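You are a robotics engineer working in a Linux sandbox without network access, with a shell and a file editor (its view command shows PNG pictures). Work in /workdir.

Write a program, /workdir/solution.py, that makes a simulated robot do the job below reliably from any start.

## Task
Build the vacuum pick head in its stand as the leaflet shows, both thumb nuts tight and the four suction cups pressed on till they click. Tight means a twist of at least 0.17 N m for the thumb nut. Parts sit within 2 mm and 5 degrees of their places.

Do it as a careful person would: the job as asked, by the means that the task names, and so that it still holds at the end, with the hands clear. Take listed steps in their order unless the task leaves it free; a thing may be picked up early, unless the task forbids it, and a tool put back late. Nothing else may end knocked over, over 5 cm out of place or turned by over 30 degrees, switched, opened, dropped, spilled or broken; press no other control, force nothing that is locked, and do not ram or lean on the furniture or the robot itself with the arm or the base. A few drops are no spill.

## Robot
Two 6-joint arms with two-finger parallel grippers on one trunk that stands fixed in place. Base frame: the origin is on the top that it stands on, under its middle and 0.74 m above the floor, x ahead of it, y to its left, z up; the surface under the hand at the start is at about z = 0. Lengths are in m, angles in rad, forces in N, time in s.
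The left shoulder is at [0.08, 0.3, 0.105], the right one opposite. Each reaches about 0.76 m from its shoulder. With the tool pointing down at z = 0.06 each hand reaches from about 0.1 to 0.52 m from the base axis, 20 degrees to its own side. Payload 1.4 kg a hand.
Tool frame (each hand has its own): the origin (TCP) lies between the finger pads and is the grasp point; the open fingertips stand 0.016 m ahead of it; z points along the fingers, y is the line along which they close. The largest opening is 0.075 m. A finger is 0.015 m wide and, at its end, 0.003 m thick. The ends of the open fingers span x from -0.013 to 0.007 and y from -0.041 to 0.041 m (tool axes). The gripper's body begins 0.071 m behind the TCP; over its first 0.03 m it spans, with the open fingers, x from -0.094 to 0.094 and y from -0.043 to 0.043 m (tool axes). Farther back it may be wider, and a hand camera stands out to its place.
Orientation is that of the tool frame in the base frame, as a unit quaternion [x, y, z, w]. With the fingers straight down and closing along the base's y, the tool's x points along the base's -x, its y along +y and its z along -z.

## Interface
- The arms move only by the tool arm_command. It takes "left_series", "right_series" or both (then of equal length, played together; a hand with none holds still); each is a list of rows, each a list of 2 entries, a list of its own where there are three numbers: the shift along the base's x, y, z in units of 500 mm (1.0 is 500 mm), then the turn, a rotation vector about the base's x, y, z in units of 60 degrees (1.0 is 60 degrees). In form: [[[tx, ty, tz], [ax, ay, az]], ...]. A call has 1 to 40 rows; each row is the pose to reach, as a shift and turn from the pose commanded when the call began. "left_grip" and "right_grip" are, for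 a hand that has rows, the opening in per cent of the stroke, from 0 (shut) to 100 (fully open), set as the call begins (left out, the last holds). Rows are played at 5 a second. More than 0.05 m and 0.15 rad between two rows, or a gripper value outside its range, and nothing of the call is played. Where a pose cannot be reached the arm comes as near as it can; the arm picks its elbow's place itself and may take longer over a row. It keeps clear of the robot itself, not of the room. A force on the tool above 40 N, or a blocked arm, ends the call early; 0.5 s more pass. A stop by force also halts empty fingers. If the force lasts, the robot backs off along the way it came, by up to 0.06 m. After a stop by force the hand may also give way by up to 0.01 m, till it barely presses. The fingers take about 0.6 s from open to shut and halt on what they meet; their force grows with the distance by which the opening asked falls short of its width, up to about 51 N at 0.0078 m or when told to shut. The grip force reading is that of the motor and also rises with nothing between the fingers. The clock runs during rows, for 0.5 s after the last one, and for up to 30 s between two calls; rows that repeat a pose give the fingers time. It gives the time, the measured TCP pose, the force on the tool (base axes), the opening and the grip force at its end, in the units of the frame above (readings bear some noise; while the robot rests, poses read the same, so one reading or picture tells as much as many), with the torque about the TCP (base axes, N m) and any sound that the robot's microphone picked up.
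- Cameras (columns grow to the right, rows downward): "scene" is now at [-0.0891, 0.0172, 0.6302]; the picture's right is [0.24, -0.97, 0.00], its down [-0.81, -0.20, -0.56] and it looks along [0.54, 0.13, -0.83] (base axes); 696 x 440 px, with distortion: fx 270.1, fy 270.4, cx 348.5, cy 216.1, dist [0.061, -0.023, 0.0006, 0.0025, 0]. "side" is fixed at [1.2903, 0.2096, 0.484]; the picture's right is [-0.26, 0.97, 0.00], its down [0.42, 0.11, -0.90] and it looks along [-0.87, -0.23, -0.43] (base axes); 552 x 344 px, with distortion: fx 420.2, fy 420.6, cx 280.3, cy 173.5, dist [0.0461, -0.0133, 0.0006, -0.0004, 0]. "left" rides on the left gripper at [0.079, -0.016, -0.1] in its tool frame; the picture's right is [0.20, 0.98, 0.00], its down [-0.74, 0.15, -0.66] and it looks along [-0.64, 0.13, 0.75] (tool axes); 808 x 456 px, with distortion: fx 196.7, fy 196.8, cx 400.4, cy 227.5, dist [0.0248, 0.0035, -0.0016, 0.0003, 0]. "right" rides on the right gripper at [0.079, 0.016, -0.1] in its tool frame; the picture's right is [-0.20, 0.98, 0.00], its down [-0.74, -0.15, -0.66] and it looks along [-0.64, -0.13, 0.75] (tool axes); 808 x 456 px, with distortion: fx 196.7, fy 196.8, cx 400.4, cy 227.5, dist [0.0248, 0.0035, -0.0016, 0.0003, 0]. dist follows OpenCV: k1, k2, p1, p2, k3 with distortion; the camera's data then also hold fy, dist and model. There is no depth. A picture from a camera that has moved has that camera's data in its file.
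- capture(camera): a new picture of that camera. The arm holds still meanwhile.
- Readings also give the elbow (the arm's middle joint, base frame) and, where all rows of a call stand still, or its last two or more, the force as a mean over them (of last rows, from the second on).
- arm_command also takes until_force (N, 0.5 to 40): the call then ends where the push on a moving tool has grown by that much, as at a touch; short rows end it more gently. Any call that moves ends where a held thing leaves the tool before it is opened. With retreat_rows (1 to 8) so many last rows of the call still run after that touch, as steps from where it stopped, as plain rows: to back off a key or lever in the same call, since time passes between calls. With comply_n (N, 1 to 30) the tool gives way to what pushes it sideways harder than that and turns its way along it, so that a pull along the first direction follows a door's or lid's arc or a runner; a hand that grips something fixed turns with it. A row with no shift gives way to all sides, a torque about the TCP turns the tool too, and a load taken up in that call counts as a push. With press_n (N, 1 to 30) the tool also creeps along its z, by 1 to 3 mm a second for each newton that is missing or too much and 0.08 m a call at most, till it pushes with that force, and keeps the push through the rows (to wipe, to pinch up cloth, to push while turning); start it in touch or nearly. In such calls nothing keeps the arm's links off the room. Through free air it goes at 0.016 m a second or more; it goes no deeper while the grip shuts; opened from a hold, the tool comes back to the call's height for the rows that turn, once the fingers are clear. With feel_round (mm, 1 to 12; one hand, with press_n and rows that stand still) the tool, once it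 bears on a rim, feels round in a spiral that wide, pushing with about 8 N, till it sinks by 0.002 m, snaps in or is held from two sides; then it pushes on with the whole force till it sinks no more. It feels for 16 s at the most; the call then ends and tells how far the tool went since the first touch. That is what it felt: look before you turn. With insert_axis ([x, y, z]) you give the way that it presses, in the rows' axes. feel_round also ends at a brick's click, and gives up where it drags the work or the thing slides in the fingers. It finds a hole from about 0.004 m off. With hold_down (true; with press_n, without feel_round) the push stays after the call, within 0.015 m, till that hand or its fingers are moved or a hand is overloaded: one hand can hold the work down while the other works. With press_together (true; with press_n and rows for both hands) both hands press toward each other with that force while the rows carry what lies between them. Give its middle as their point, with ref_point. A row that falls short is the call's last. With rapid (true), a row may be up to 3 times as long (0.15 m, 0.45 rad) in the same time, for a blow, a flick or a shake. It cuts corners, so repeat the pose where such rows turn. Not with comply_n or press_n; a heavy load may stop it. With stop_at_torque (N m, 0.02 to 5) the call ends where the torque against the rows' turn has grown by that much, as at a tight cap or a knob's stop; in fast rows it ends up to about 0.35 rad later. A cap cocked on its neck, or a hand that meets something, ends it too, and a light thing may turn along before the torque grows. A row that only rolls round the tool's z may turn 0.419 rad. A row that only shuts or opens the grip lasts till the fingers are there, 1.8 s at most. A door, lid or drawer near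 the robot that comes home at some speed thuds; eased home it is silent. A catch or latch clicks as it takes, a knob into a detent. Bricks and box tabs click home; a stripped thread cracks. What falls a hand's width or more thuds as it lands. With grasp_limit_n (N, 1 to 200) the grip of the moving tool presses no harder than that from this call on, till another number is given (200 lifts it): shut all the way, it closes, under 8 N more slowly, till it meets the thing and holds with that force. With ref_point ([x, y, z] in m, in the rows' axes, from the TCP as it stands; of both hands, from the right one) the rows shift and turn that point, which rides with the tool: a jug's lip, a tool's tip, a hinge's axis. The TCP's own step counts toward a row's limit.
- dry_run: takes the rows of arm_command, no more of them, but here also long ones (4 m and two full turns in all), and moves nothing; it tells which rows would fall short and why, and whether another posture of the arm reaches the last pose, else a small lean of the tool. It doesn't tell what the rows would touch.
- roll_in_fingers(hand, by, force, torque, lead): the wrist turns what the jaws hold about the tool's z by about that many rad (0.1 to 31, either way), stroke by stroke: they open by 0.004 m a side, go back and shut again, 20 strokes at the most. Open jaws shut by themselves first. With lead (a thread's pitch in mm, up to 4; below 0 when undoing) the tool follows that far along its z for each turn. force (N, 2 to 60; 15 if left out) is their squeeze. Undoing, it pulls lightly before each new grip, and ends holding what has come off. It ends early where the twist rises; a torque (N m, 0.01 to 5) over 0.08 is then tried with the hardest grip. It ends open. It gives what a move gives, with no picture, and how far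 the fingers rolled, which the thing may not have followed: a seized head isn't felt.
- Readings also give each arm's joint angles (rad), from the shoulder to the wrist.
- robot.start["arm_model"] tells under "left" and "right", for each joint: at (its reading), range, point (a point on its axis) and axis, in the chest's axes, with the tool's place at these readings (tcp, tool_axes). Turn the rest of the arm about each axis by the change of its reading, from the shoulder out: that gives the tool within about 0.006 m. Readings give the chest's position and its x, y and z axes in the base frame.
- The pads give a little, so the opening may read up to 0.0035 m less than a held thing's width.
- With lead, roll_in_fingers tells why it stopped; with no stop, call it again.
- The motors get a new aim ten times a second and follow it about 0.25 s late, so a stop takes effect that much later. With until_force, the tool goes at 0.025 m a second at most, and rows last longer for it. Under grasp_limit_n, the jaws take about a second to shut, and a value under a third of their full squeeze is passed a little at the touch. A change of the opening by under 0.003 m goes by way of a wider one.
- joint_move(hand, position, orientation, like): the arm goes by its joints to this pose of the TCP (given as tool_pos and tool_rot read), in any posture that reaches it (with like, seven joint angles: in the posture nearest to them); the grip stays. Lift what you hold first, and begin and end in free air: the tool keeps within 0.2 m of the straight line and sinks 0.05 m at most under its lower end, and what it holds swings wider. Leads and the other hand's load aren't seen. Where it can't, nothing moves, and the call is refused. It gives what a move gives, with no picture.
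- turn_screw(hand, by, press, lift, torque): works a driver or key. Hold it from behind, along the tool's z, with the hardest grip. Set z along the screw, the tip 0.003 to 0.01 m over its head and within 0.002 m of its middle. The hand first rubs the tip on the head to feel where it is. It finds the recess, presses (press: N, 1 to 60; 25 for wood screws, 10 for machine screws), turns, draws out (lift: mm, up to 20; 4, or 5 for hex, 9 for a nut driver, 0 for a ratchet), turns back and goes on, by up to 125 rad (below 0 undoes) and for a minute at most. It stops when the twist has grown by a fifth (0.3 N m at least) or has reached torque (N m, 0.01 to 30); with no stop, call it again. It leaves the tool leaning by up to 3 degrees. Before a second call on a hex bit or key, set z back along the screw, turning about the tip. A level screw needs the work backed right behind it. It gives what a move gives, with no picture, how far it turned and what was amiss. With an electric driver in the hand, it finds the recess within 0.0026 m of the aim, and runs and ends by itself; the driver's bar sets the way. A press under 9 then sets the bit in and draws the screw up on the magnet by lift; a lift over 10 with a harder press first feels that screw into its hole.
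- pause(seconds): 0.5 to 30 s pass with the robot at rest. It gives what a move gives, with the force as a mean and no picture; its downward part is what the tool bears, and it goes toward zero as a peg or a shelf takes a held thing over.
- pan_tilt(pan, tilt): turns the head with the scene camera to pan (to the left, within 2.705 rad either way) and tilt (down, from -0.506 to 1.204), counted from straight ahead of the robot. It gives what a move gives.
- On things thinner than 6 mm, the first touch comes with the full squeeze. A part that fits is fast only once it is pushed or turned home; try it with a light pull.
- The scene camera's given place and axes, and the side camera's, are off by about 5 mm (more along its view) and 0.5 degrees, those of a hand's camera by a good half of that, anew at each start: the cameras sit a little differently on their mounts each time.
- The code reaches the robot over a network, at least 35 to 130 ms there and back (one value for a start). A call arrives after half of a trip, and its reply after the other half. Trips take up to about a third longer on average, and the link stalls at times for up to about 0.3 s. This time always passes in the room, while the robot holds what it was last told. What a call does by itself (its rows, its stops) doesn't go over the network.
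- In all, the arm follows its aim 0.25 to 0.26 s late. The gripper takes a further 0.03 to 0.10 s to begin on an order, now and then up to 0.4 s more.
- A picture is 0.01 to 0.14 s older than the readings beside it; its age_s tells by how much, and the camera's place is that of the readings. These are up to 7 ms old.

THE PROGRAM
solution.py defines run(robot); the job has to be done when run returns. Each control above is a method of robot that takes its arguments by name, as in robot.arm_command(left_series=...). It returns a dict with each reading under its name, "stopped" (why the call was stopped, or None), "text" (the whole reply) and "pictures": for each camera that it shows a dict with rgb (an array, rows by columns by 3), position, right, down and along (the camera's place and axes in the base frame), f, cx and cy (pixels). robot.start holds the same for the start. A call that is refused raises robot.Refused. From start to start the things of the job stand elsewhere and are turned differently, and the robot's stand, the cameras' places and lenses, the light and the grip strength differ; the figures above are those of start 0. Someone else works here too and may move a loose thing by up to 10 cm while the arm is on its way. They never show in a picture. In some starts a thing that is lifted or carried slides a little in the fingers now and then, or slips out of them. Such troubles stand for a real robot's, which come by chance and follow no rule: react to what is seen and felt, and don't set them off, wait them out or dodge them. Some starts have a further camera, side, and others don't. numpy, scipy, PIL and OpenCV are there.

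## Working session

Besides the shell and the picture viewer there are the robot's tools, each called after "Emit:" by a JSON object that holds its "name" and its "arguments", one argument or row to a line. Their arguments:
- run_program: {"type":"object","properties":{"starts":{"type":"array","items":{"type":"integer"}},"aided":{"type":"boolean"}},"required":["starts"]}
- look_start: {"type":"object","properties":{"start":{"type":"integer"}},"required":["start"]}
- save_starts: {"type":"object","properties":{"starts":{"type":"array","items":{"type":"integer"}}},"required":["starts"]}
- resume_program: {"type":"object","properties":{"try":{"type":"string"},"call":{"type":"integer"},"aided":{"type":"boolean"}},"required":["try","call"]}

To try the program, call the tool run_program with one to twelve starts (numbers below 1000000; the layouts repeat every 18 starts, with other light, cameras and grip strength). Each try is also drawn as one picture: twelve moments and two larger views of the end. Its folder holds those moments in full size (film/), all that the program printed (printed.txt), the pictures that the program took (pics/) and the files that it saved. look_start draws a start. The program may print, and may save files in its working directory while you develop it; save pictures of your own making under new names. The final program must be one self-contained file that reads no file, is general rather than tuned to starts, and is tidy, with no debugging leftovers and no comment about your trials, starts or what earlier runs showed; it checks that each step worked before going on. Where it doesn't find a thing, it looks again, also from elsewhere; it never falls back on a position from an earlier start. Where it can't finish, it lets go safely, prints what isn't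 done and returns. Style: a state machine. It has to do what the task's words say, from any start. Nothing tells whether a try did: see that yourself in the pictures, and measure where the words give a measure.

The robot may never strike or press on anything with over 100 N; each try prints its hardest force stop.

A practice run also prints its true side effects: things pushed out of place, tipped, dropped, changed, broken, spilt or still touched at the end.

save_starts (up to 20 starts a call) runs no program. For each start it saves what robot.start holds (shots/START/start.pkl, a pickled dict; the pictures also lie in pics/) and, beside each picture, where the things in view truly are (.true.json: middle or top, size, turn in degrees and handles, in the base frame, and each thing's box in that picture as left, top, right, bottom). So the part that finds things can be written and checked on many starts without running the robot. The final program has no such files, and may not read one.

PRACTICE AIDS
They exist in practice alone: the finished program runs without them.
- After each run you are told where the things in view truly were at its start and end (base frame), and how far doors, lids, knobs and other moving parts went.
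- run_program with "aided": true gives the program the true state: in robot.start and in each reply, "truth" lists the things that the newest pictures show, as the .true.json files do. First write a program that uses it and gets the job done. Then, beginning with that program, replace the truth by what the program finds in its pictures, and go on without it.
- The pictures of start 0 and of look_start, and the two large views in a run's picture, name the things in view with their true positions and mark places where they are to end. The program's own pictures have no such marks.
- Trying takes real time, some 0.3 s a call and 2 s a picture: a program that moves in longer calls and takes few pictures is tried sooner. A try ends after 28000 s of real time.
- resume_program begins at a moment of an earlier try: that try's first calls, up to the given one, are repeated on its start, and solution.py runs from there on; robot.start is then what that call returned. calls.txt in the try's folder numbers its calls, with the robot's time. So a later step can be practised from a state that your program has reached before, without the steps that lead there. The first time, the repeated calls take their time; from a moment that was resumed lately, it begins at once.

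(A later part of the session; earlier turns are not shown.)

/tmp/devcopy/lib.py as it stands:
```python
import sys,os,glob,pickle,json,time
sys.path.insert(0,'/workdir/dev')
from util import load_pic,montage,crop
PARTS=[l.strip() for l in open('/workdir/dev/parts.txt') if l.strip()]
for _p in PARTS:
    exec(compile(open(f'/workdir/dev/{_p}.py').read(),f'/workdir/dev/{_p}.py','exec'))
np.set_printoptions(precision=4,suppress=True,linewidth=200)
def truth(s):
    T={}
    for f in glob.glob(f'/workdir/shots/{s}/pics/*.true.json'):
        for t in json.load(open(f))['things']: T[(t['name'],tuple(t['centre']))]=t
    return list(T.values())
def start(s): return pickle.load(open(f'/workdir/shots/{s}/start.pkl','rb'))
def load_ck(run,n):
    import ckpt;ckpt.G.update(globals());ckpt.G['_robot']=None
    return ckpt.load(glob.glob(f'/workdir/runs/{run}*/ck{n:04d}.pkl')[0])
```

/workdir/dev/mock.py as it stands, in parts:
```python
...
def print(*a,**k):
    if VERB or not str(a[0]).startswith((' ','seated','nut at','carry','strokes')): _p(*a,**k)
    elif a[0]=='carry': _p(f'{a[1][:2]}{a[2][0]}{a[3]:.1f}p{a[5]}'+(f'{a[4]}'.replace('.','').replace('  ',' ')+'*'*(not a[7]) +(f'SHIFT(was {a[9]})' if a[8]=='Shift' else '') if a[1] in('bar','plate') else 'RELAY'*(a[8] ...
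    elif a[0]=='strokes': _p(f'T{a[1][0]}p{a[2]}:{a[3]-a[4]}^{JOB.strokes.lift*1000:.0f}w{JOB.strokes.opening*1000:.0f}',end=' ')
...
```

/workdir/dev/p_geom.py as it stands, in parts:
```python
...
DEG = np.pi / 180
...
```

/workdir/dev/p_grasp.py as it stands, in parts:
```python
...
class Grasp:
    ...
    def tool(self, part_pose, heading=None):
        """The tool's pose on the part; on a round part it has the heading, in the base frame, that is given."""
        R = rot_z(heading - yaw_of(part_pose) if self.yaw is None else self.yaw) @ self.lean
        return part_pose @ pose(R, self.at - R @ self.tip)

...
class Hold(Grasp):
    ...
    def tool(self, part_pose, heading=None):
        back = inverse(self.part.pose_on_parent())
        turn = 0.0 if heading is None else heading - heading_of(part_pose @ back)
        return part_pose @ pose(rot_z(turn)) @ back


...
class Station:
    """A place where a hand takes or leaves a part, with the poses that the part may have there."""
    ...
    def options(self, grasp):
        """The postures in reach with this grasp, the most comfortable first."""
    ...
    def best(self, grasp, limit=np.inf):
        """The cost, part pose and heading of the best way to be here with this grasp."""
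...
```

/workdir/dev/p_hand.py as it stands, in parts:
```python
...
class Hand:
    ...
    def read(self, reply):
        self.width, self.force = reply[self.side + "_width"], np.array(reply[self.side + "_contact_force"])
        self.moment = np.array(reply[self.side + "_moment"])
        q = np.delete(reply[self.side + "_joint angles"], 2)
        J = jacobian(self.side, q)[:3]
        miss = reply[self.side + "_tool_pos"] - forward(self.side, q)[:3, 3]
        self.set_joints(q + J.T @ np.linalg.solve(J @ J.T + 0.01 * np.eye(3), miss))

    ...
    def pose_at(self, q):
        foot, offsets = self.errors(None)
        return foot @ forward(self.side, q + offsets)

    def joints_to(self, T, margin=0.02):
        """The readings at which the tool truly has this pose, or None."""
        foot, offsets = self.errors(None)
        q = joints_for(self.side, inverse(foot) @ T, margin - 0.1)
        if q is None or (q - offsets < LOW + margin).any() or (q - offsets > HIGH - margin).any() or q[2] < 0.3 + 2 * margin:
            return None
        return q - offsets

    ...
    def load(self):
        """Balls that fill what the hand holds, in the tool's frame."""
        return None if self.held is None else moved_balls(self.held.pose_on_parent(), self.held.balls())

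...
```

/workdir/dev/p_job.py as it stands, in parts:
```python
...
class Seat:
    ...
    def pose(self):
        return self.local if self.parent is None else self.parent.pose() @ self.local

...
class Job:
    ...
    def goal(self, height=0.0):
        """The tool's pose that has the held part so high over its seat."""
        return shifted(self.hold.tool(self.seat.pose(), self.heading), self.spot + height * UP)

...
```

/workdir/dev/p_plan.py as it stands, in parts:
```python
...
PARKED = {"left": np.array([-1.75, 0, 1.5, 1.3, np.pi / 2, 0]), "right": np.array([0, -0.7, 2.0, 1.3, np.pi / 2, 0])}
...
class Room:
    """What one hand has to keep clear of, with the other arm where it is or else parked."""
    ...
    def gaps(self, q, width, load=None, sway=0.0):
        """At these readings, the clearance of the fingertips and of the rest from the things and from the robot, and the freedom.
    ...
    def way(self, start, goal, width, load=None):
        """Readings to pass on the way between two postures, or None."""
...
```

```bash
cd /workdir/dev; grep -n -v "^ " /workdir/runs/028_start225/trace.txt | tail -60; ls /workdir/runs/028_start225 | head -20; cat ckpt.py; cat t_way.py | head -30
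```

```text
374:=== take #173 t326 real726
382:=== bring #177 t331 real738
393:=== insert #184 t348 real772
433:=== release #198 t361 real806
441:seated plate [ 0.352 -0.052  0.618 20.211 -8.182  2.694]
442:=== choose #203 t367 real821
443:carry nut right 1.85 [0. 0. 6.] 10 0.0 True Carry 1.8
444:=== approach #203 t367 real826
457:=== take #211 t394 real861
465:=== bring #215 t400 real873
473:=== insert #219 t409 real888
492:=== release #226 t416 real903
500:seated nut [ 0.041 -0.001  0.814 -5.335 -4.743  0.008]
501:=== choose #231 t421 real915
502:=== reach_nut #231 t421 real915
503:strokes left 5 18 -152 -77 0.041
512:=== screw #237 t444 real941
581:=== leave_nut #283 t667 real1411
588:nut at 0.83
589:=== choose #287 t674 real1430
590:carry nut right 7.36 [0. 0. 6.] -20 1.1 True Carry 7.4
591:=== approach #287 t674 real1708
594:approach: the arm can't get there
595:=== recover #290 t723 real1753
596:=== withdraw #291 t724 real1753
600:=== survey #294 t728 real1757
604:=== choose #296 t736 real1769
605:carry nut right 7.23 [0. 0. 6.] -25 1.2 True Carry 7.2
606:=== approach #296 t736 real1907
622:=== take #305 t784 real1956
630:=== bring #309 t788 real1968
631:bring: no free way
632:=== recover #309 t788 real1972
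636:=== bring #311 t794 real1982
637:bring: no free way
638:=== recover #311 t794 real1984
642:=== bring #313 t800 real1994
643:bring: the nut can't be brought to its seat as it is held
644:=== recover #313 t800 real1994
648:=== bring #315 t803 real2001
649:bring: the nut can't be brought to its seat as it is held
650:=== recover #315 t803 real2001
654:=== bring #317 t806 real2008
655:bring: the nut can't be brought to its seat as it is held
656:=== recover #317 t806 real2008
660:=== bring #319 t810 real2015
661:bring: the nut can't be brought to its seat as it is held
662:=== recover #319 t810 real2015
666:=== bring #321 t813 real2022
667:bring: the nut can't be brought to its seat as it is held
668:=== recover #321 t813 real2022
671:=== bring #322 t813 real2026
672:bring: the nut can't be brought to its seat as it is held
673:=== recover #322 t813 real2026
676:=== bring #323 t813 real2030
677:bring: the nut can't be brought to its seat as it is held
678:=== give_up #323 t813 real2030
715:Not done: 1 nut to fit, 4 cup to fit, 2 nut to tighten
716:=== finish #343 t843 real2061
718:=== END None #346 t854 real2071
calls.txt
ck0000.pkl
ck0008.pkl
ck0009.pkl
ck0012.pkl
ck0021.pkl
ck0025.pkl
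ck0031.pkl
ck0042.pkl
ck0047.pkl
ck0051.pkl
ck0057.pkl
ck0061.pkl
ck0066.pkl
ck0079.pkl
ck0084.pkl
ck0090.pkl
ck0094.pkl
ck0098.pkl
ck0105.pkl
import pickle,io
G={}
def make(name):
    c=G[name];return c.__new__(c)
class P(pickle.Pickler):
    def persistent_id(s,o):
        if o is G.get('_robot'): return 'robot'
    def reducer_override(s,o):
        n=type(o).__name__
        if G.get(n) is type(o):
            if n in('View','Sight','Fit'): return (type(None),())
            return (make,(n,),o.__dict__)
        return NotImplemented
class U(pickle.Unpickler):
    def persistent_load(s,i): return G['_robot']
def save(o,f):
    with open(f,'wb') as h: P(h).dump(o)
def load(f): return U(open(f,'rb')).load()
exec(open('lib.py').read())
job,_=load_ck('011_start9',204);w=job.world;bar=w.one('bar');nut=w.all('nut')[0]
_gf = grasps_for
def grasps_for(kind): return [g for g in _gf(kind) if kind != 'nut' or abs(g.pitch) < .01]
x = min(STUDS, key=lambda x: (bar.pose() @ place(x, 0))[1, 3]); local = place(x, 33)
w.hands['left'].q=PARKED['left']
c=Carry(w,nut,[bar.pose()@local]);h=c.hand;print(h.side,h.q,nut.pose()[:3,3])
q=h.joints_to(shifted(c.grasp.tool(nut.pose(),c.take_heading),.025*UP));print(q);r=Room(h)
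print(r.gap(h.q,.036),r.gap(q,.036),[round(r.gap(a,.036),3) for a in np.linspace(h.q,q,15)])
t=time.time();print(r.way(h.q,q,.036),time.time()-t)
```

```bash
cd /workdir/dev; sed -n '589,680p' /workdir/runs/028_start225/trace.txt | cut -c1-220; cat lib.py; cat fake.py
```

```text
=== choose #287 t674 real1430
carry nut right 7.36 [0. 0. 6.] -20 1.1 True Carry 7.4
=== approach #287 t674 real1708
  #289 t716 l n52 p[4.3 606.1 201.6] dq[-2901 -401 167 -58 46 233] lag[-8 -19 13 -13 -3 -9] F[0 6 4] w40.7
  #290 arm_command !! None ["right hand out of reach, approached as far as the arm can: row 30 (row 30: the arm would meet the robot's body; short by 0.011 m and 0.0 rad)"]
approach: the arm can't get there
=== recover #290 t723 real1753
=== withdraw #291 t724 real1753
  #292 t725 r n1 p[36.9 -163.9 54.9] dq[0 0 0 0 0 0] lag[1 1 -0 1 -2 2] F[0 -0 0] w35.7
  #293 t726 r n2 p[36.9 -163.9 54.9] dq[0 0 0 0 0 0] lag[1 1 -0 1 -2 2] F[0 0 0] w35.7 {'grasp_limit_n': 200}
  #294 t728 r n8 p[37.2 -164.7 94.0] dq[-6 -49 -111 166 3 -7] lag[-5 -15 -15 12 9 -8] F[-0 1 -3] w35.7
=== survey #294 t728 real1757
  #295 t736 r n33 p[213.7 -301.2 203.3] dq[-1668 -683 -79 -116 39 -85] lag[-6 -5 13 -17 2 -1] F[1 -2 4] w35.7
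  board 1.63 [ 0.218 -0.276] 79
  nut 1.55 [ 0.033 -0.182] 0
=== choose #296 t736 real1769
carry nut right 7.23 [0. 0. 6.] -25 1.2 True Carry 7.2
=== approach #296 t736 real1907
  #298 t777 r n45 p[-9.1 -162.3 81.6] dq[2292 774 67 84 147 -344] lag[-1 12 4 -7 12 -7] F[1 -1 2] w35.7
  #299 LOOK r True sup0.87 z5.1 jump[-2.1 2.6 -2.5][0.6 0.0 0.2] nu0.9 cpu0.6
      sees nut s0.91 at[32.2 -184.7 0.0] up[0.0 0.0] yaw0.0 x[-1.2 -2.7 0.0 0.0 0.0 0.3] true[30 -183 8] yaw2.0 tilt0 err[2.2 -1.7 0.0]
  #300 t779 r n7 p[16.0 -176.9 41.6] dq[-43 -36 212 -172 16 -27] lag[-8 -14 7 -10 13 -12] F[-4 3 -1] w35.7
      miss[0.9 -1.1 0.7] [-0.2 -0.2 -0.1]
  #301 LOOK r True sup0.81 z1.9 jump[-0.8 1.1 -0.6][0.2 0.0 0.2] nu1.0 cpu0.5
      sees nut s0.96 at[32.2 -184.7 0.0] up[0.0 0.0] yaw0.0 x[-1.2 -2.7 0.0 0.0 0.0 0.5] true[30 -183 8] yaw2.0 tilt0 err[2.2 -1.7 0.0]
  #302 t781 r n2 p[17.0 -176.3 39.6] dq[-8 13 1 0 -1 -1] lag[-5 16 5 -8 12 -8] F[0 -2 2] w35.7
      nudge[-1.5 0.9 3.1] -> [0.4 0.2 1.8] [-0.7 -0.7 -0.4]
  #303 t782 r n5 p[26.6 -182.1 20.0] dq[-14 -9 92 -103 9 -21] lag[-9 -17 10 -10 13 -11] F[-4 4 -1] w35.7
      miss[-0.2 -0.1 0.1] [-0.2 -0.1 0.1]
  #304 LOOK r True sup0.75 z1.6 jump[-0.3 0.8 -0.6][0.1 -0.0 0.0] nu0.9 cpu0.4
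      sees nut s0.87 at[32.2 -184.7 0.0] up[0.0 0.0] yaw0.0 x[-1.2 -2.7 0.0 0.0 0.0 0.6] true[30 -183 8] yaw2.0 tilt0 err[2.2 -1.7 0.0]
  #305 t784 r n2 p[28.0 -182.4 18.5] dq[-6 11 1 1 -1 4] lag[-6 12 5 -9 12 11] F[1 -1 2] w35.7
      nudge[-1.1 1.0 0.5] -> [0.7 -0.3 -0.4] [-0.6 -0.6 -0.3]
=== take #305 t784 real1956
  #306 t786 r n4 p[28.1 -182.9 18.5] dq[2 2 -0 1 1 7] lag[-7 10 5 -10 11 5] F[1 -1 4] w22.7 {'grasp_limit_n': 30}
  #307 LOOK r True sup0.75 z2.2 jump[-0.3 0.4 -0.2][0.1 -0.0 -0.2] nu0.8 cpu0.6
      sees nut s0.84 at[32.2 -184.7 0.0] up[0.0 0.0] yaw0.0 x[-1.3 -2.7 0.0 0.0 0.0 0.7] true[30 -183 8] yaw1.0 tilt0 err[2.2 -1.7 0.0]
  #308 t788 r n6 p[14.4 -174.9 43.0] dq[26 -3 -113 120 -17 25] lag[7 3 -13 19 -8 13] F[3 -1 -2] w22.7
      miss[1.1 -0.2 -0.3] [-0.3 0.1 -0.2]
  #309 LOOK r True sup0.82 z1.5 jump[-0.5 0.6 -0.4][0.1 0.0 -0.1] nu1.0 cpu0.6
      held nut s0.98 at[18.2 -176.7 25.0] up[0.2 0.2] yaw-0.3 x[0.1 0.1 0.7 2.3 1.2 0.1] true[16 -175 32] yaw1.0 tilt0 err[2.3 -1.7 1.0]
=== bring #309 t788 real1968
bring: no free way
=== recover #309 t788 real1972
  #310 t794 r n6 p[14.4 -174.5 67.9] dq[-6 -49 -61 107 0 -5] lag[-2 -13 -13 18 5 -8] F[-1 -1 -4] w22.7
  #311 LOOK r True sup0.87 z3.4 jump[-0.3 0.9 -1.5][-0.0 -0.1 0.1] nu1.0 cpu0.6
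      held nut s0.98 at[18.5 -176.0 49.1] up[0.5 -0.3] yaw-0.2 x[0.1 0.1 1.0 10.2 7.6 0.0] true[16 -175 57] yaw1.0 tilt0 err[2.6 -1.0 0.1]
=== bring #311 t794 real1982
bring: no free way
=== recover #311 t794 real1984
  #312 t800 r n6 p[15.3 -174.1 91.6] dq[-3 -39 -65 103 1 -5] lag[-4 -11 -17 20 14 -7] F[-1 -0 -4] w22.7
  #313 LOOK r True sup0.88 z3.2 jump[-0.4 0.6 -0.7][0.1 0.0 0.1] nu1.0 cpu0.9
      held nut s0.96 at[18.9 -175.4 71.4] up[1.1 -0.9] yaw-0.0 x[-0.1 0.5 -1.2 21.9 16.2 0.2] true[17 -174 81] yaw1.0 tilt0 err[2.1 -1.5 -1.6]
=== bring #313 t800 real1994
bring: the nut can't be brought to its seat as it is held
=== recover #313 t800 real1994
  #314 t803 r n8 p[15.4 -172.9 115.1] dq[10 -63 -58 77 11 6] lag[7 -15 -14 17 15 11] F[-0 0 -3] w22.7
  #315 LOOK r True sup0.92 z2.5 jump[-0.1 0.4 -0.5][0.2 -0.1 -0.2] nu1.0 cpu1.0
      held nut s0.96 at[19.0 -173.5 95.0] up[2.4 -3.8] yaw0.4 x[-0.2 0.7 -1.2 31.3 23.4 0.2] true[17 -173 105] yaw2.0 tilt2 err[2.3 -1.0 -2.0]
=== bring #315 t803 real2001
bring: the nut can't be brought to its seat as it is held
=== recover #315 t803 real2001
  #316 t806 r n8 p[6.5 -162.6 131.6] dq[14 -65 -61 4 11 9] lag[4 -12 -18 15 15 9] F[0 -0 -3] w22.7
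  #317 LOOK r True sup0.90 z1.4 jump[-0.1 0.3 -0.4][0.0 -0.1 -0.1] nu1.0 cpu1.0
      held nut s0.96 at[8.8 -161.1 111.8] up[6.5 -10.1] yaw1.5 x[-0.3 0.7 -0.8 39.6 28.8 0.1] true[8 -161 121] yaw2.0 tilt9 err[1.7 -1.5 -1.4]
=== bring #317 t806 real2008
bring: the nut can't be brought to its seat as it is held
=== recover #317 t806 real2008
  #318 t810 r n8 p[-1.1 -153.1 151.4] dq[8 -65 -66 4 9 8] lag[8 -13 -15 13 17 7] F[0 0 -4] w22.7
  #319 LOOK r True sup0.91 z1.5 jump[-0.0 0.3 -0.4][-0.0 -0.3 -0.0] nu1.0 cpu1.0
      held nut s0.96 at[-0.1 -149.7 132.0] up[10.6 -16.1] yaw2.7 x[-0.3 0.7 -0.5 43.8 33.1 0.1] true[-1 -151 140] yaw3.0 tilt17 err[2.4 -0.9 -0.5]
=== bring #319 t810 real2015
bring: the nut can't be brought to its seat as it is held
=== recover #319 t810 real2015
  #320 t813 r n8 p[-7.6 -146.1 174.0] dq[13 -61 -70 8 11 5] lag[4 -16 -13 5 16 8] F[0 1 -4] w22.7
  #321 LOOK r True sup0.92 z1.8 jump[0.1 -0.2 -0.2][-0.1 -0.2 -0.1] nu1.0 cpu0.9
      held nut s0.98 at[-7.7 -141.3 155.2] up[14.4 -21.3] yaw4.5 x[-0.4 0.7 -0.5 45.1 32.2 -0.0] true[-8 -143 163] yaw5.0 tilt24 err[2.3 -1.3 -0.6]
=== bring #321 t813 real2022
bring: the nut can't be brought to its seat as it is held
=== recover #321 t813 real2022
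  #322 LOOK r True sup0.92 z0.8 jump[-0.1 -0.1 0.1][0.0 0.0 0.0] nu1.0 cpu0.9
      held nut s0.98 at[-7.8 -141.3 155.4] up[14.4 -21.5] yaw4.5 x[-0.3 0.7 -0.4 46.6 31.5 -0.1] true[-8 -143 163] yaw5.0 tilt24 err[2.2 -1.3 -0.5]
=== bring #322 t813 real2026
bring: the nut can't be brought to its seat as it is held
=== recover #322 t813 real2026
  #323 LOOK r True sup0.92 z1.0 jump[-0.1 0.0 0.0][0.0 0.0 0.0] nu1.0 cpu0.8
      held nut s0.98 at[-7.9 -141.3 155.4] up[14.3 -21.5] yaw4.5 x[-0.3 0.7 -0.3 47.6 30.8 -0.1] true[-8 -143 163] yaw5.0 tilt24 err[2.1 -1.3 -0.4]
=== bring #323 t813 real2030
bring: the nut can't be brought to its seat as it is held
=== give_up #323 t813 real2030
  #324 t818 r n4 p[-7.3 -146.9 166.3] dq[4 -8 36 -28 -0 3] lag[3 -10 10 -6 13 6] F[-2 4 3] w22.7
      miss[0.3 -0.6 0.4] [-0.0 0.0 0.0]
import sys,os,glob,pickle,json,time
sys.path.insert(0,'/workdir/dev')
from util import load_pic,montage,crop
PARTS=[l.strip() for l in open('/workdir/dev/parts.txt') if l.strip()]
for _p in PARTS:
    exec(compile(open(f'/workdir/dev/{_p}.py').read(),f'/workdir/dev/{_p}.py','exec'))
np.set_printoptions(precision=4,suppress=True,linewidth=200)
def truth(s):
    T={}
    for f in glob.glob(f'/workdir/shots/{s}/pics/*.true.json'):
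        for t in json.load(open(f))['things']: T[(t['name'],tuple(t['centre']))]=t
    return list(T.values())
def start(s): return pickle.load(open(f'/workdir/shots/{s}/start.pkl','rb'))
def load_ck(run,n):
    import ckpt;ckpt.G.update(globals());ckpt.G['_robot']=None
    return ckpt.load(glob.glob(f'/workdir/runs/{run}*/ck{n:04d}.pkl')[0])
STAND={9:(.195,.07,-90),13:(.195,.07,-90),14:(.195,.07,-90),2:(.4,.265,-135),3:(.4,.265,-135),4:(.4,.265,-135),5:(.4,.265,-135),8:(.4,.265,-135),12:(.4,.265,-135),15:(.4,.265,-135),17:(.4,.265,-135),7:(.33,.335,-135),
 0:(.52,.045,180),1:(.52,.045,180),6:(.52,.045,180),10:(.52,.045,180),11:(.47,.105,180),16:(.47,.105,180)}
LEAF={9:(.55,-.04,-90),13:(.555,0,-91),14:(.56,0.01,-82),2:(.623,-.011,224),4:(.537,-.024,224),5:(.63,.015,240),8:(.6,0,217),12:(.554,-.062,236),15:(.736,.093,237)}
class FakeRobot: pass
def fake_world(s,park=True):
    r=FakeRobot();r.start=start(s);w=World(r);z=np.zeros(6)
    def add(kind,x,y,yaw):
        t=w.add(kind,None,flat_pose(x,y,yaw*DEG),z)
        for k,T in LOADS[kind]: w.add(k,t,T,z)
    add('stand',*STAND[s]);N={'leaflet':'leaflet','keeper plate':'plate rest','vacuum bar':'bar rest','stem block':'block','peg board':'board','thumb nut':'nut'}
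    for t in truth(s):
        if t['name'] in N: add(N[t['name']],*t['centre'][:2],t['yaw'])
    if not w.one('leaflet'): add('leaflet',*LEAF[s])
    if not w.one('board'): add('board',.215,.035,39)
    if park:
        for h in w.hands.values(): h.q=np.array([-1.0,-0.9,2.3,0.3,1.57,0])
    return w
```

```bash
cd /workdir/dev; cat p_arm.py; grep -n "no free way" /workdir/runs/0{24,25,26,27,28}_start*/trace.txt; python3 - <<'E'
exec(open('lib.py').read())
for s in range(18):
    print(s,[t['centre'][:2] for t in truth(s) if t['name']=='thumb nut'])
E
```

```text
# ---------------------------------------------------------------- the arms' geometry

SIDE = {"left": -1, "right": 1}
LOW = np.array([-2.583, -1.536, 0.035, -1.536, 0.035, -2.059])
HIGH = np.array([3.019, 2.059, 3.054, 1.536, 3.107, 2.059])
UPPER_ARM, FOREARM, WRIST = 0.264, np.array([0.245, 0, 0.06]), 0.074
TCP_FROM_WRIST = np.array([0.044, 0, 0.1663])
FLANGE_AXES = np.array([[0, 0, 1.0], [0, 1, 0], [-1, 0, 0]])
STROKE = 0.075


def base_of(side):
    return np.array([0.06, -0.3 * SIDE[side], 0.0])


def chain(side, q):
    """Shoulder, elbow, wrist joint, wrist centre and the tool's pose at these joint angles."""
    s = SIDE[side]
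    R = rot_z(s * q[0])
    shoulder = base_of(side) + R @ (0.02, 0, 0.105)
    R = R @ rot_y(q[1])
    elbow = shoulder + R[:, 2] * UPPER_ARM
    R = R @ rot_y(q[2] - np.pi / 2)
    wrist = elbow + R @ FOREARM
    R = R @ rot_y(q[3])
    centre = wrist + R[:, 0] * WRIST
    R = R @ rot_z(-s * (q[4] - np.pi / 2)) @ rot_x(s * q[5]) @ FLANGE_AXES
    return shoulder, elbow, wrist, centre, pose(R, centre + R @ TCP_FROM_WRIST)


def forward(side, q):
    return chain(side, q)[-1]


def joints_for(side, T, margin=0.0):
    """Joint angles that give this tool pose and keep so far from their limits, or None."""
    s = SIDE[side]
    centre = T[:3, 3] - T[:3, :3] @ TCP_FROM_WRIST - base_of(side) - (0, 0, 0.105)
    yaw = np.arctan2(centre[1], centre[0])
    M = rot_z(-yaw) @ T[:3, :3] @ FLANGE_AXES.T
    dip = np.arctan2(-M[2, 0], M[0, 0])
    out, up = np.hypot(centre[0], centre[1]) - 0.02 - WRIST * np.cos(dip), centre[2] + WRIST * np.sin(dip)
    fore = norm(FOREARM)
    cosine = (out ** 2 + up ** 2 - UPPER_ARM ** 2 - fore ** 2) / (2 * UPPER_ARM * fore)
    if abs(cosine) > 0.999:
        return None
    bend = np.arccos(cosine)
    q1 = np.arctan2(out, up) - np.arctan2(fore * np.sin(bend), UPPER_ARM + fore * np.cos(bend))
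    q2 = bend + np.arctan2(FOREARM[2], FOREARM[0])
    q = np.array([s * yaw, q1, q2, wrap(dip - q1 - q2 + np.pi / 2), np.pi / 2 - s * np.arcsin(np.clip(M[1, 0], -1, 1)),
                  s * np.arctan2(-M[1, 2], M[1, 1])])
    return q if (q > LOW + margin).all() and (q < HIGH - margin).all() and bend > 3 * margin else None


def jacobian(side, q):
    T = forward(side, q)
    return np.column_stack([difference(forward(side, q + 1e-5 * e), T) * 1e5 for e in np.eye(6)])


def own_torques(side, q):
    """Roughly what the joints bear of the arm's own weight."""
    *joints, centre, T = chain(side, q)
    out = rot_z(SIDE[side] * q[0])[:, 0]
    masses = [(joints[1], 1.1), (joints[2], 0.95), (centre, 0.4), (apply(T, (-0.04, 0, -0.1)), 0.75)]
    return np.r_[0, [-9.81 * sum(m * (p - joint) @ out for p, m in masses[k:]) for k, joint in enumerate(joints)], 0, 0]


def tool_axes(yaw, pitch):
    """Fingers that close level and lean from straight down by the pitch, in the direction of the yaw."""
    return rot_z(yaw) @ rot_y(-pitch) @ np.diag([-1.0, 1, -1])


def heading_of(tool):
    return np.arctan2(-tool[0, 1], tool[1, 1])


def camera_mount(side):
    s = SIDE[side]
    u, _, vt = np.linalg.svd([[-0.2029 * s, -0.7386, -0.6429], [0.9792, -0.153 * s, -0.1333 * s], [0, -0.6566, 0.7542]])
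    return pose(u @ vt, (0.0788, 0.0163 * s, -0.1002))


# Balls (x, y, z, radius in millimetres) that fill a finger, with y from its pad, and the rest of the gripper.
FINGER_BALLS = MM * np.array([
    (5.5, 1, 14.5, 1.5), (-2, 1, 14.5, 1.5), (4.5, 2, 6, 2.5), (-2, 2, 6, 2), (-9, 2, 6, 2), (4, 3, -4, 3), (-7, 3, -4, 3),
    (-18, 3, -4, 3), (3.5, 4, -15, 4.5), (-11, 4, -15, 4.5), (-26, 4, -15, 4.5), (1, 7, -28, 8), (-17, 7, -28, 8),
    (-35, 5, -27, 7), (-46, 6, -40, 8), (-3, 11, -46, 13), (-26, 10, -46, 13), (-62, 8, -54, 11), (-84, 8, -59, 12)])
BODY_BALLS = MM * np.array(
    [(x, y, -76, 19) for x in (-80, -56, -31, -6) for y in (-30, 0, 30)] + [(-46, 0, z, 36) for z in (-112, -140, -168)]
    + [(-84, 0, -98, 17), (5, 3, -112, 9), (25, 7, -110, 9), (45, 10, -108, 9), (63, 13, -106, 9), (84, 17, -106, 16)])
FINGERTIP_BALLS = 22        # so many of the gripper's balls are those of the fingers' ends


def gripper_balls(side, width):
    fingers = FINGER_BALLS + (0, width / 2, 0, 0)
    return np.vstack([np.hstack([fingers, fingers * (1, -1, 1, 1)]).reshape(-1, 4), BODY_BALLS * (1, SIDE[side], 1, 1)])


def balls_along(a, b, radius, count):
    return np.c_[np.linspace(a, b, count), np.full(count, radius)]


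def moved_balls(T, balls):
    return np.c_[apply(T, balls[:, :3]), balls[:, 3]]


def arm_balls(side, q, width):
    """Balls that fill the foot and upper arm, the forearm, and the gripper."""
    shoulder, elbow, wrist, centre, T = chain(side, q)
    foot = balls_along(base_of(side) + 0.02 * UP, base_of(side) + 0.09 * UP, 0.045, 3)
    upper = np.vstack([foot, balls_along(shoulder, elbow, 0.04, 7)])
    fore = np.vstack([balls_along(elbow, wrist, 0.045, 7), balls_along(wrist, centre, 0.038, 3)])
    return upper, fore, moved_balls(T, gripper_balls(side, width))


MAST_BALLS = np.vstack([balls_along((0, 0, 0), (0, 0, 0.02), 0.05, 2), balls_along((0, 0, 0.03), (-0.16, 0, 0.55), 0.028, 16)])


def gap_between(balls, others):
    return (cdist(balls[:, :3], others[:, :3]) - balls[:, 3:] - others[:, 3]).min()



def rods(*specs):
    """Balls that fill rods, each given by its two ends and its radius in millimetres."""
    return MM * np.vstack([balls_along(a, b, radius, int(norm(np.subtract(a, b)) / 15) + 2) for a, b, radius in specs])


# The shapes by which the robot keeps its gripper from the arms' feet and from the mast.
GUARDED_GRIPPER = rods(*[((3, 16 * s, 11), (2.5, 43 * s, -67), 20.5) for s in (-1, 1)], ((-5, -21.5, 15), (-5, 21.5, 15), 16.5),
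                       *[((-18, 20 * s, -6), (-68, 43 * s, -70), 22) for s in (-1, 1)], ((-92, 40, -64), (-76, -37, -44), 19.5),
                       ((-108, -20, -126), (91, 19, -110), 25), ((-32, 32, -69), (-37, -9, -195), 31.5))
GUARDED_BODY = rods(*[((61, y - 71, 41), (61, y + 71, 41), 29.5) for y in (-300, 300)], ((0, 0, 29), (0, 0, 30), 39.5),
                    *[((60, y, 91), (60, y, 134), 49) for y in (-300, 300)], ((34, 0, 0), (-163, 0, 500), 12))


def freedom(side, q):
    """How far the arm is from the postures that the robot refuses: near its body, or with the wrist over the arm's foot."""
    _, elbow, wrist, centre, T = chain(side, q)
    arm = np.vstack([moved_balls(T, GUARDED_GRIPPER * (1, SIDE[side], 1, 1)), balls_along(elbow, wrist, 0.04, 10)])
    return min(gap_between(arm, GUARDED_BODY), (centre - base_of(side)) @ rot_z(SIDE[side] * q[0])[:, 0] - 0.04)
/workdir/runs/028_start218/trace.txt:717:approach: no free way
/workdir/runs/028_start225/trace.txt:631:bring: no free way
/workdir/runs/028_start225/trace.txt:637:bring: no free way
0 [[0.312, 0.145], [0.208, 0.099]]
1 [[0.291, 0.145], [0.244, 0.209]]
2 [[0.122, 0.228], [0.137, -0.027]]
3 [[0.13, 0.152], [0.048, 0.134]]
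4 [[0.217, 0.183], [0.048, 0.138]]
5 [[0.174, 0.108], [0.083, 0.059]]
6 [[0.232, 0.154], [0.203, 0.079]]
7 [[0.094, 0.189], [-0.013, 0.222]]
8 [[0.163, 0.203], [0.113, 0.066]]
9 [[0.136, -0.106], [0.03, -0.183]]
10 [[0.37, 0.207], [0.255, 0.097]]
11 [[0.223, 0.239], [0.11, 0.071]]
12 [[0.248, 0.168], [0.162, 0.152]]
13 [[0.097, -0.138], [0.031, -0.143]]
14 [[0.085, -0.177], [0.169, -0.29]]
15 [[0.299, 0.125], [0.072, 0.054]]
16 [[0.295, 0.232], [0.237, 0.158]]
17 [[0.2, 0.107], [0.172, 0.197]]
```

```bash
cd /workdir/dev; for d in /workdir/runs/0{2[0-9]}_start{9,189,207,225,13,193,14,194,212,230}; do [ -f $d/trace.txt ] && { echo $d; grep "carry nut\|^Not done\|END" $d/trace.txt; } ; done 2>/dev/null
cat > t_way.py <<'E'
exec(open('lib.py').read())
job,_=load_ck('028_start225',309);w=job.world;h=job.hand;part=job.part;seat=job.seat
print(h.q,h.width,seat.pose()[:3,3])
st=Station(h,part,[seat.pose()],False);cost,best,job.heading=st.best(job.hold);print(cost,job.heading/DEG)
for o in st.options(job.hold): print(round(o[0],2),round(o[2]/DEG),o[4],o[5])
job.spot=np.zeros(3);g=h.joints_to(job.goal(.025));r=Room(h);load=h.load()
print(g);print(r.gaps(h.q,h.width,load),r.gaps(g,h.width,load))
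for q in np.linspace(h.q,g,12): print(h.pose_at(q)[:3,3],r.gaps(q,h.width,load))
t=time.time();print(r.way(h.q,PARKED['right'],h.width,load),time.time()-t)
t=time.time();print(r.way(PARKED['right'],g,h.width,load),time.time()-t)
E
OMP_NUM_THREADS=1 python3 t_way.py
```

```text
[ 2.25    0.0663  2.2527  1.2293  1.7406 -0.3601] 0.0227 [0.1987 0.156  0.0863]
1.5614119339314794 193.08114323484477
0.89 193 [ 1.5191  0.5875  1.2759  1.1342  2.0038 -1.8733] [ 1.5182  0.5868  1.1778  1.2325  2.0037 -1.8743]
0.91 -47 [1.0427 0.5901 1.2833 1.1279 1.1324 1.8998] [1.0419 0.5894 1.1853 1.227  1.1323 1.8989]
1.27 -37 [1.0338 0.7161 1.0738 1.2992 1.115  1.6962] [1.033  0.7273 0.9553 1.4069 1.115  1.6953]
1.3 183 [ 1.5281  0.7138  1.065   1.3052  2.0207 -1.6722] [ 1.5272  0.7253  0.946   1.4124  2.0207 -1.6732]
[ 1.5182  0.5868  1.1778  1.2325  2.0037 -1.8743]
[0.0271 0.0176 0.0243 0.0111] [0.0223 0.0113 0.0858 0.0615]
[ 0.0138 -0.1744  0.0426] [0.0271 0.0176 0.0243 0.0111]
[ 0.0119 -0.1402  0.0471] [0.0313 0.022  0.0066 0.0279]
[ 0.0138 -0.1054  0.0523] [ 0.0363  0.027  -0.0209  0.0012]
[ 0.0195 -0.0703  0.0581] [ 0.042   0.0327 -0.0487 -0.0264]
[ 0.0292 -0.0356  0.0646] [ 0.0486  0.0392 -0.0665 -0.0443]
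[ 0.0427 -0.0018  0.0719] [ 0.0559  0.0465 -0.0502 -0.0369]
[0.0599 0.0306 0.0799] [ 0.064   0.0545 -0.0334 -0.0311]
[0.0806 0.0611 0.0886] [ 0.0726  0.0632 -0.013  -0.012 ]
[0.1047 0.0892 0.0979] [0.0664 0.0629 0.0179 0.0135]
[0.1318 0.1144 0.1078] [0.0421 0.039  0.0477 0.0436]
[0.1617 0.1364 0.1181] [0.0195 0.0207 0.0685 0.0675]
[0.1939 0.1548 0.1288] [0.0223 0.0113 0.0858 0.0615]
None 2.0149712562561035
[array([-0.0005, -0.6381,  1.8445,  1.3936,  1.5705, -0.0005]), array([ 1.5171,  0.6031,  1.032 ,  1.3615,  2.0035, -1.8755]), array([ 1.5182,  0.5868,  1.1778,  1.2325,  2.0037, -1.8743])] 0.29887866973876953
```

```bash
cd /workdir/dev; for d in /workdir/runs/02[0-9]_start{9,189,207,225,13,193,14,194,212,230}; do [ -f $d/trace.txt ] && { echo $d; grep "carry nut\|^Not done\|END" $d/trace.txt; } ; done 2>/dev/null
cat > t_way2.py <<'E'
exec(open('lib.py').read())
job,_=load_ck('028_start225',309);w=job.world;h=job.hand;part=job.part;seat=job.seat
r=Room(h);load=h.load()
hi=np.array(h.bound_for);print(hi,h.q)
for q in np.linspace(h.q,hi,5): print(h.pose_at(q)[:3,3],r.gaps(q,h.width,load))
for dq in np.vstack([np.eye(6),-np.eye(6)]): print(dq,h.pose_at(h.q+.1*dq)[:3,3],r.gaps(h.q+.1*dq,h.width,load))
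job,_=load_ck('028_start225',296);h=job.hand;r=Room(h)
hi=h.joints_to(job.carry.tool(.065),.04);print(hi,r.gaps(hi,.036));S=[h.q,*r.way(h.q,hi,.036)];print(np.array(S))
for a,b in zip(S,S[1:]):
    for q in np.linspace(a,b,8): print(h.pose_at(q)[:3,3],r.gaps(q,.036))
E
OMP_NUM_THREADS=1 python3 t_way2.py
```

```text
/workdir/runs/024_start9
/workdir/runs/025_start189
carry nut right 1.8 [0. 0. 6.] 10 0.0 True Carry 1.8
carry nut left 3.29 [0. 0. 6.] 40 0.8 True Carry 3.3
carry nut left 3.4 [0. 0. 6.] 30 0.5 True Carry 3.4
carry nut left 3.41 [0. 0. 6.] -10 0.5 True Carry 3.4
carry nut left 3.56 [0. 0. 6.] 25 0.4 True Carry 3.6
carry nut left 3.68 [0. 0. 6.] 45 0.9 True Carry 3.7
carry nut left 3.79 [0. 0. 6.] -25 0.9 True Carry 3.8
carry nut left 3.92 [0. 0. 6.] 45 0.9 True Carry 3.9
carry nut left 4.05 [0. 0. 6.] 30 0.5 True Carry 4.0
carry nut right 4.1 [0. 0. 6.] -25 0.9 True Carry 4.1
carry nut left 4.14 [0. 0. 6.] 45 0.9 True Carry 4.1
Not done: 1 nut to fit, 4 cup to fit, 2 nut to tighten
=== END None #379 t986 real1969
/workdir/runs/027_start207
carry nut right 1.8 [0. 0. 6.] 10 0.0 True Carry 5.4
carry nut right 6.49 [0. 0. 6.] -25 1.2 True Carry 6.5
=== END None #569 t1408 real3196
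/workdir/runs/028_start225
carry nut right 1.85 [0. 0. 6.] 10 0.0 True Carry 1.8
carry nut right 7.36 [0. 0. 6.] -20 1.1 True Carry 7.4
carry nut right 7.23 [0. 0. 6.] -25 1.2 True Carry 7.2
Not done: 1 nut to fit, 4 cup to fit, 2 nut to tighten
=== END None #346 t854 real2071
/workdir/runs/024_start13
/workdir/runs/025_start193
carry nut left 2.36 [0. 0. 6.] 20 0.3 True Carry 2.4
carry nut left 2.27 [0. 0. 6.] 10 0.0 True Carry 2.3
=== END None #665 t1391 real3189
/workdir/runs/025_start194
carry nut left 2.67 [0. 0. 6.] 35 0.7 True Carry 4.5
carry nut left 2.99 [0. 0. 6.] 45 0.9 True Carry 4.4
carry nut left 3.17 [0. 0. 6.] 40 0.8 True Carry 4.4
carry nut left 3.31 [0. 0. 6.] 40 0.8 True Carry 4.4
carry nut right 3.31 [0. 0. 6.] -25 0.9 True Carry 4.4
carry nut left 3.52 [0. 0. 6.] 30 0.5 True Carry 4.4
carry nut left 3.53 [0. 0. 6.] 45 0.9 True Carry 4.4
carry nut left 3.63 [0. 0. 6.] 35 0.7 True Carry 4.4
carry nut left 3.74 [0. 0. 6.] -5 0.4 True Carry 4.4
carry nut left 3.75 [0. 0. 6.] 30 0.5 True Carry 4.4
Not done: 2 nut to fit, 4 cup to fit, 2 nut to tighten
=== END None #385 t1002 real1733
/workdir/runs/027_start212
carry nut right 3.18 [0. 0. 6.] -20 0.8 True Carry 3.2
carry nut left 3.94 [0. 0. 6.] 45 0.9 True Carry 3.9
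=== END None #556 t1404 real3178
[ 1.5182  0.5868  1.1778  1.2325  2.0037 -1.8743] [ 2.25    0.0663  2.2527  1.2293  1.7406 -0.3601]
[ 0.0138 -0.1744  0.0426] [0.0271 0.0176 0.0243 0.0111]
[ 0.0177 -0.0791  0.0566] [ 0.0405  0.0312 -0.0418 -0.0196]
[0.0508 0.0146 0.0758] [ 0.0599  0.0504 -0.0389 -0.0293]
[0.1112 0.0958 0.1003] [0.0606 0.0573 0.0261 0.0205]
[0.1939 0.1548 0.1288] [0.0223 0.0113 0.0858 0.0615]
[1. 0. 0. 0. 0. 0.] [ 0.0013 -0.1798  0.0424] [0.0269 0.0175 0.0243 0.0171]
[0. 1. 0. 0. 0. 0.] [ 0.018  -0.1795  0.032 ] [0.0166 0.0076 0.0243 0.0055]
[0. 0. 1. 0. 0. 0.] [ 0.0342 -0.2     0.0357] [ 0.0203  0.0113  0.01   -0.019 ]
[0. 0. 0. 1. 0. 0.] [ 0.0256 -0.1895  0.057 ] [ 0.0415  0.0325  0.0178 -0.0068]
[0. 0. 0. 0. 1. 0.] [ 0.0249 -0.1629  0.0473] [0.0312 0.0226 0.0278 0.0111]
[0. 0. 0. 0. 0. 1.] [ 0.0115 -0.1782  0.0425] [0.0266 0.0176 0.0163 0.0122]
[-1. -0. -0. -0. -0. -0.] [ 0.0268 -0.1703  0.0428] [0.0273 0.0178 0.0112 0.0059]
[-0. -1. -0. -0. -0. -0.] [ 0.0103 -0.1702  0.0538] [0.0376 0.0284 0.0243 0.0174]
[-0. -0. -1. -0. -0. -0.] [-0.0061 -0.1495  0.0527] [0.0365 0.0274 0.0233 0.0433]
[-0. -0. -0. -1. -0. -0.] [ 0.0012 -0.1583  0.0302] [0.014  0.0049 0.0322 0.0325]
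[-0. -0. -0. -0. -1. -0.] [ 0.0019 -0.1857  0.0393] [0.0227 0.0143 0.0211 0.0167]
[-0. -0. -0. -0. -0. -1.] [ 0.0157 -0.1705  0.0425] [0.0265 0.0175 0.0322 0.0109]
[ 2.2912  0.0704  2.0578  1.3952  1.7337 -0.3364] [0.0685 0.0866 0.0267 0.0458]
[[ 0.0068 -0.7015  1.9985  1.3037  1.5812  0.0019]
 [ 0.0056 -0.6169  1.7889  1.4288  1.5806  0.0009]
 [ 1.4789 -0.6666  1.8527  1.4596  1.5963  0.0346]
 [ 2.2912 -0.1664  2.0578  1.4662  1.7337 -0.3364]
 [ 2.2912  0.0704  2.0578  1.3952  1.7337 -0.3364]]
[ 0.2137 -0.302   0.2033] [0.1768 0.1306 0.0469 0.0446]
[ 0.2138 -0.302   0.2092] [0.1827 0.1313 0.0492 0.0505]
[ 0.2139 -0.302   0.2151] [0.1886 0.132  0.0507 0.0562]
[ 0.214  -0.302   0.2209] [0.2039 0.1326 0.0523 0.0619]
[ 0.214  -0.302   0.2266] [0.2096 0.1333 0.0541 0.0675]
[ 0.2139 -0.302   0.2322] [0.2153 0.1339 0.0559 0.0679]
[ 0.2138 -0.302   0.2377] [0.2208 0.1346 0.0578 0.0679]
[ 0.2137 -0.302   0.2432] [0.2263 0.1352 0.0598 0.0678]
[ 0.2137 -0.302   0.2432] [0.2263 0.1352 0.0598 0.0678]
[ 0.2079 -0.2703  0.241 ] [0.224  0.1349 0.0583 0.0662]
[ 0.1957 -0.241   0.2387] [0.2217 0.1346 0.0568 0.0646]
[ 0.178  -0.2154  0.2363] [0.2192 0.1343 0.0554 0.063 ]
[ 0.1558 -0.1945  0.2339] [0.2167 0.134  0.0539 0.0614]
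[ 0.1302 -0.179   0.2314] [0.2142 0.1337 0.0525 0.0597]
[ 0.1024 -0.1694  0.2289] [0.2117 0.1334 0.051  0.0581]
[ 0.0738 -0.1659  0.2265] [0.2092 0.1332 0.0496 0.0566]
[ 0.0738 -0.1659  0.2265] [0.2092 0.1332 0.0496 0.0566]
[ 0.0638 -0.16    0.2099] [0.1918 0.1369 0.0438 0.0705]
[ 0.0528 -0.1565  0.1935] [0.175  0.1402 0.0389 0.0672]
[ 0.0414 -0.1556  0.1776] [0.159  0.143  0.0352 0.0651]
[ 0.0301 -0.157   0.1624] [0.1441 0.1455 0.0326 0.0549]
[ 0.0195 -0.1604  0.1479] [0.1298 0.1475 0.0312 0.0358]
[ 0.0098 -0.1656  0.1343] [0.1165 0.1456 0.0311 0.0445]
[ 0.0015 -0.1721  0.1217] [0.1046 0.1294 0.032  0.054 ]
[ 0.0015 -0.1721  0.1217] [0.1046 0.1294 0.032  0.054 ]
[-0.0003 -0.17    0.1167] [0.0998 0.1237 0.0327 0.0527]
[-0.0019 -0.1681  0.1115] [0.0948 0.1179 0.0335 0.0514]
[-0.0034 -0.1663  0.1063] [0.0898 0.1119 0.0343 0.0502]
[-0.0047 -0.1646  0.1009] [0.0846 0.1057 0.034  0.049 ]
[-0.0059 -0.1631  0.0953] [0.0793 0.0995 0.0303 0.0479]
[-0.007  -0.1618  0.0897] [0.0739 0.0931 0.0279 0.0468]
[-0.0079 -0.1606  0.0839] [0.0685 0.0866 0.0267 0.0458]
```

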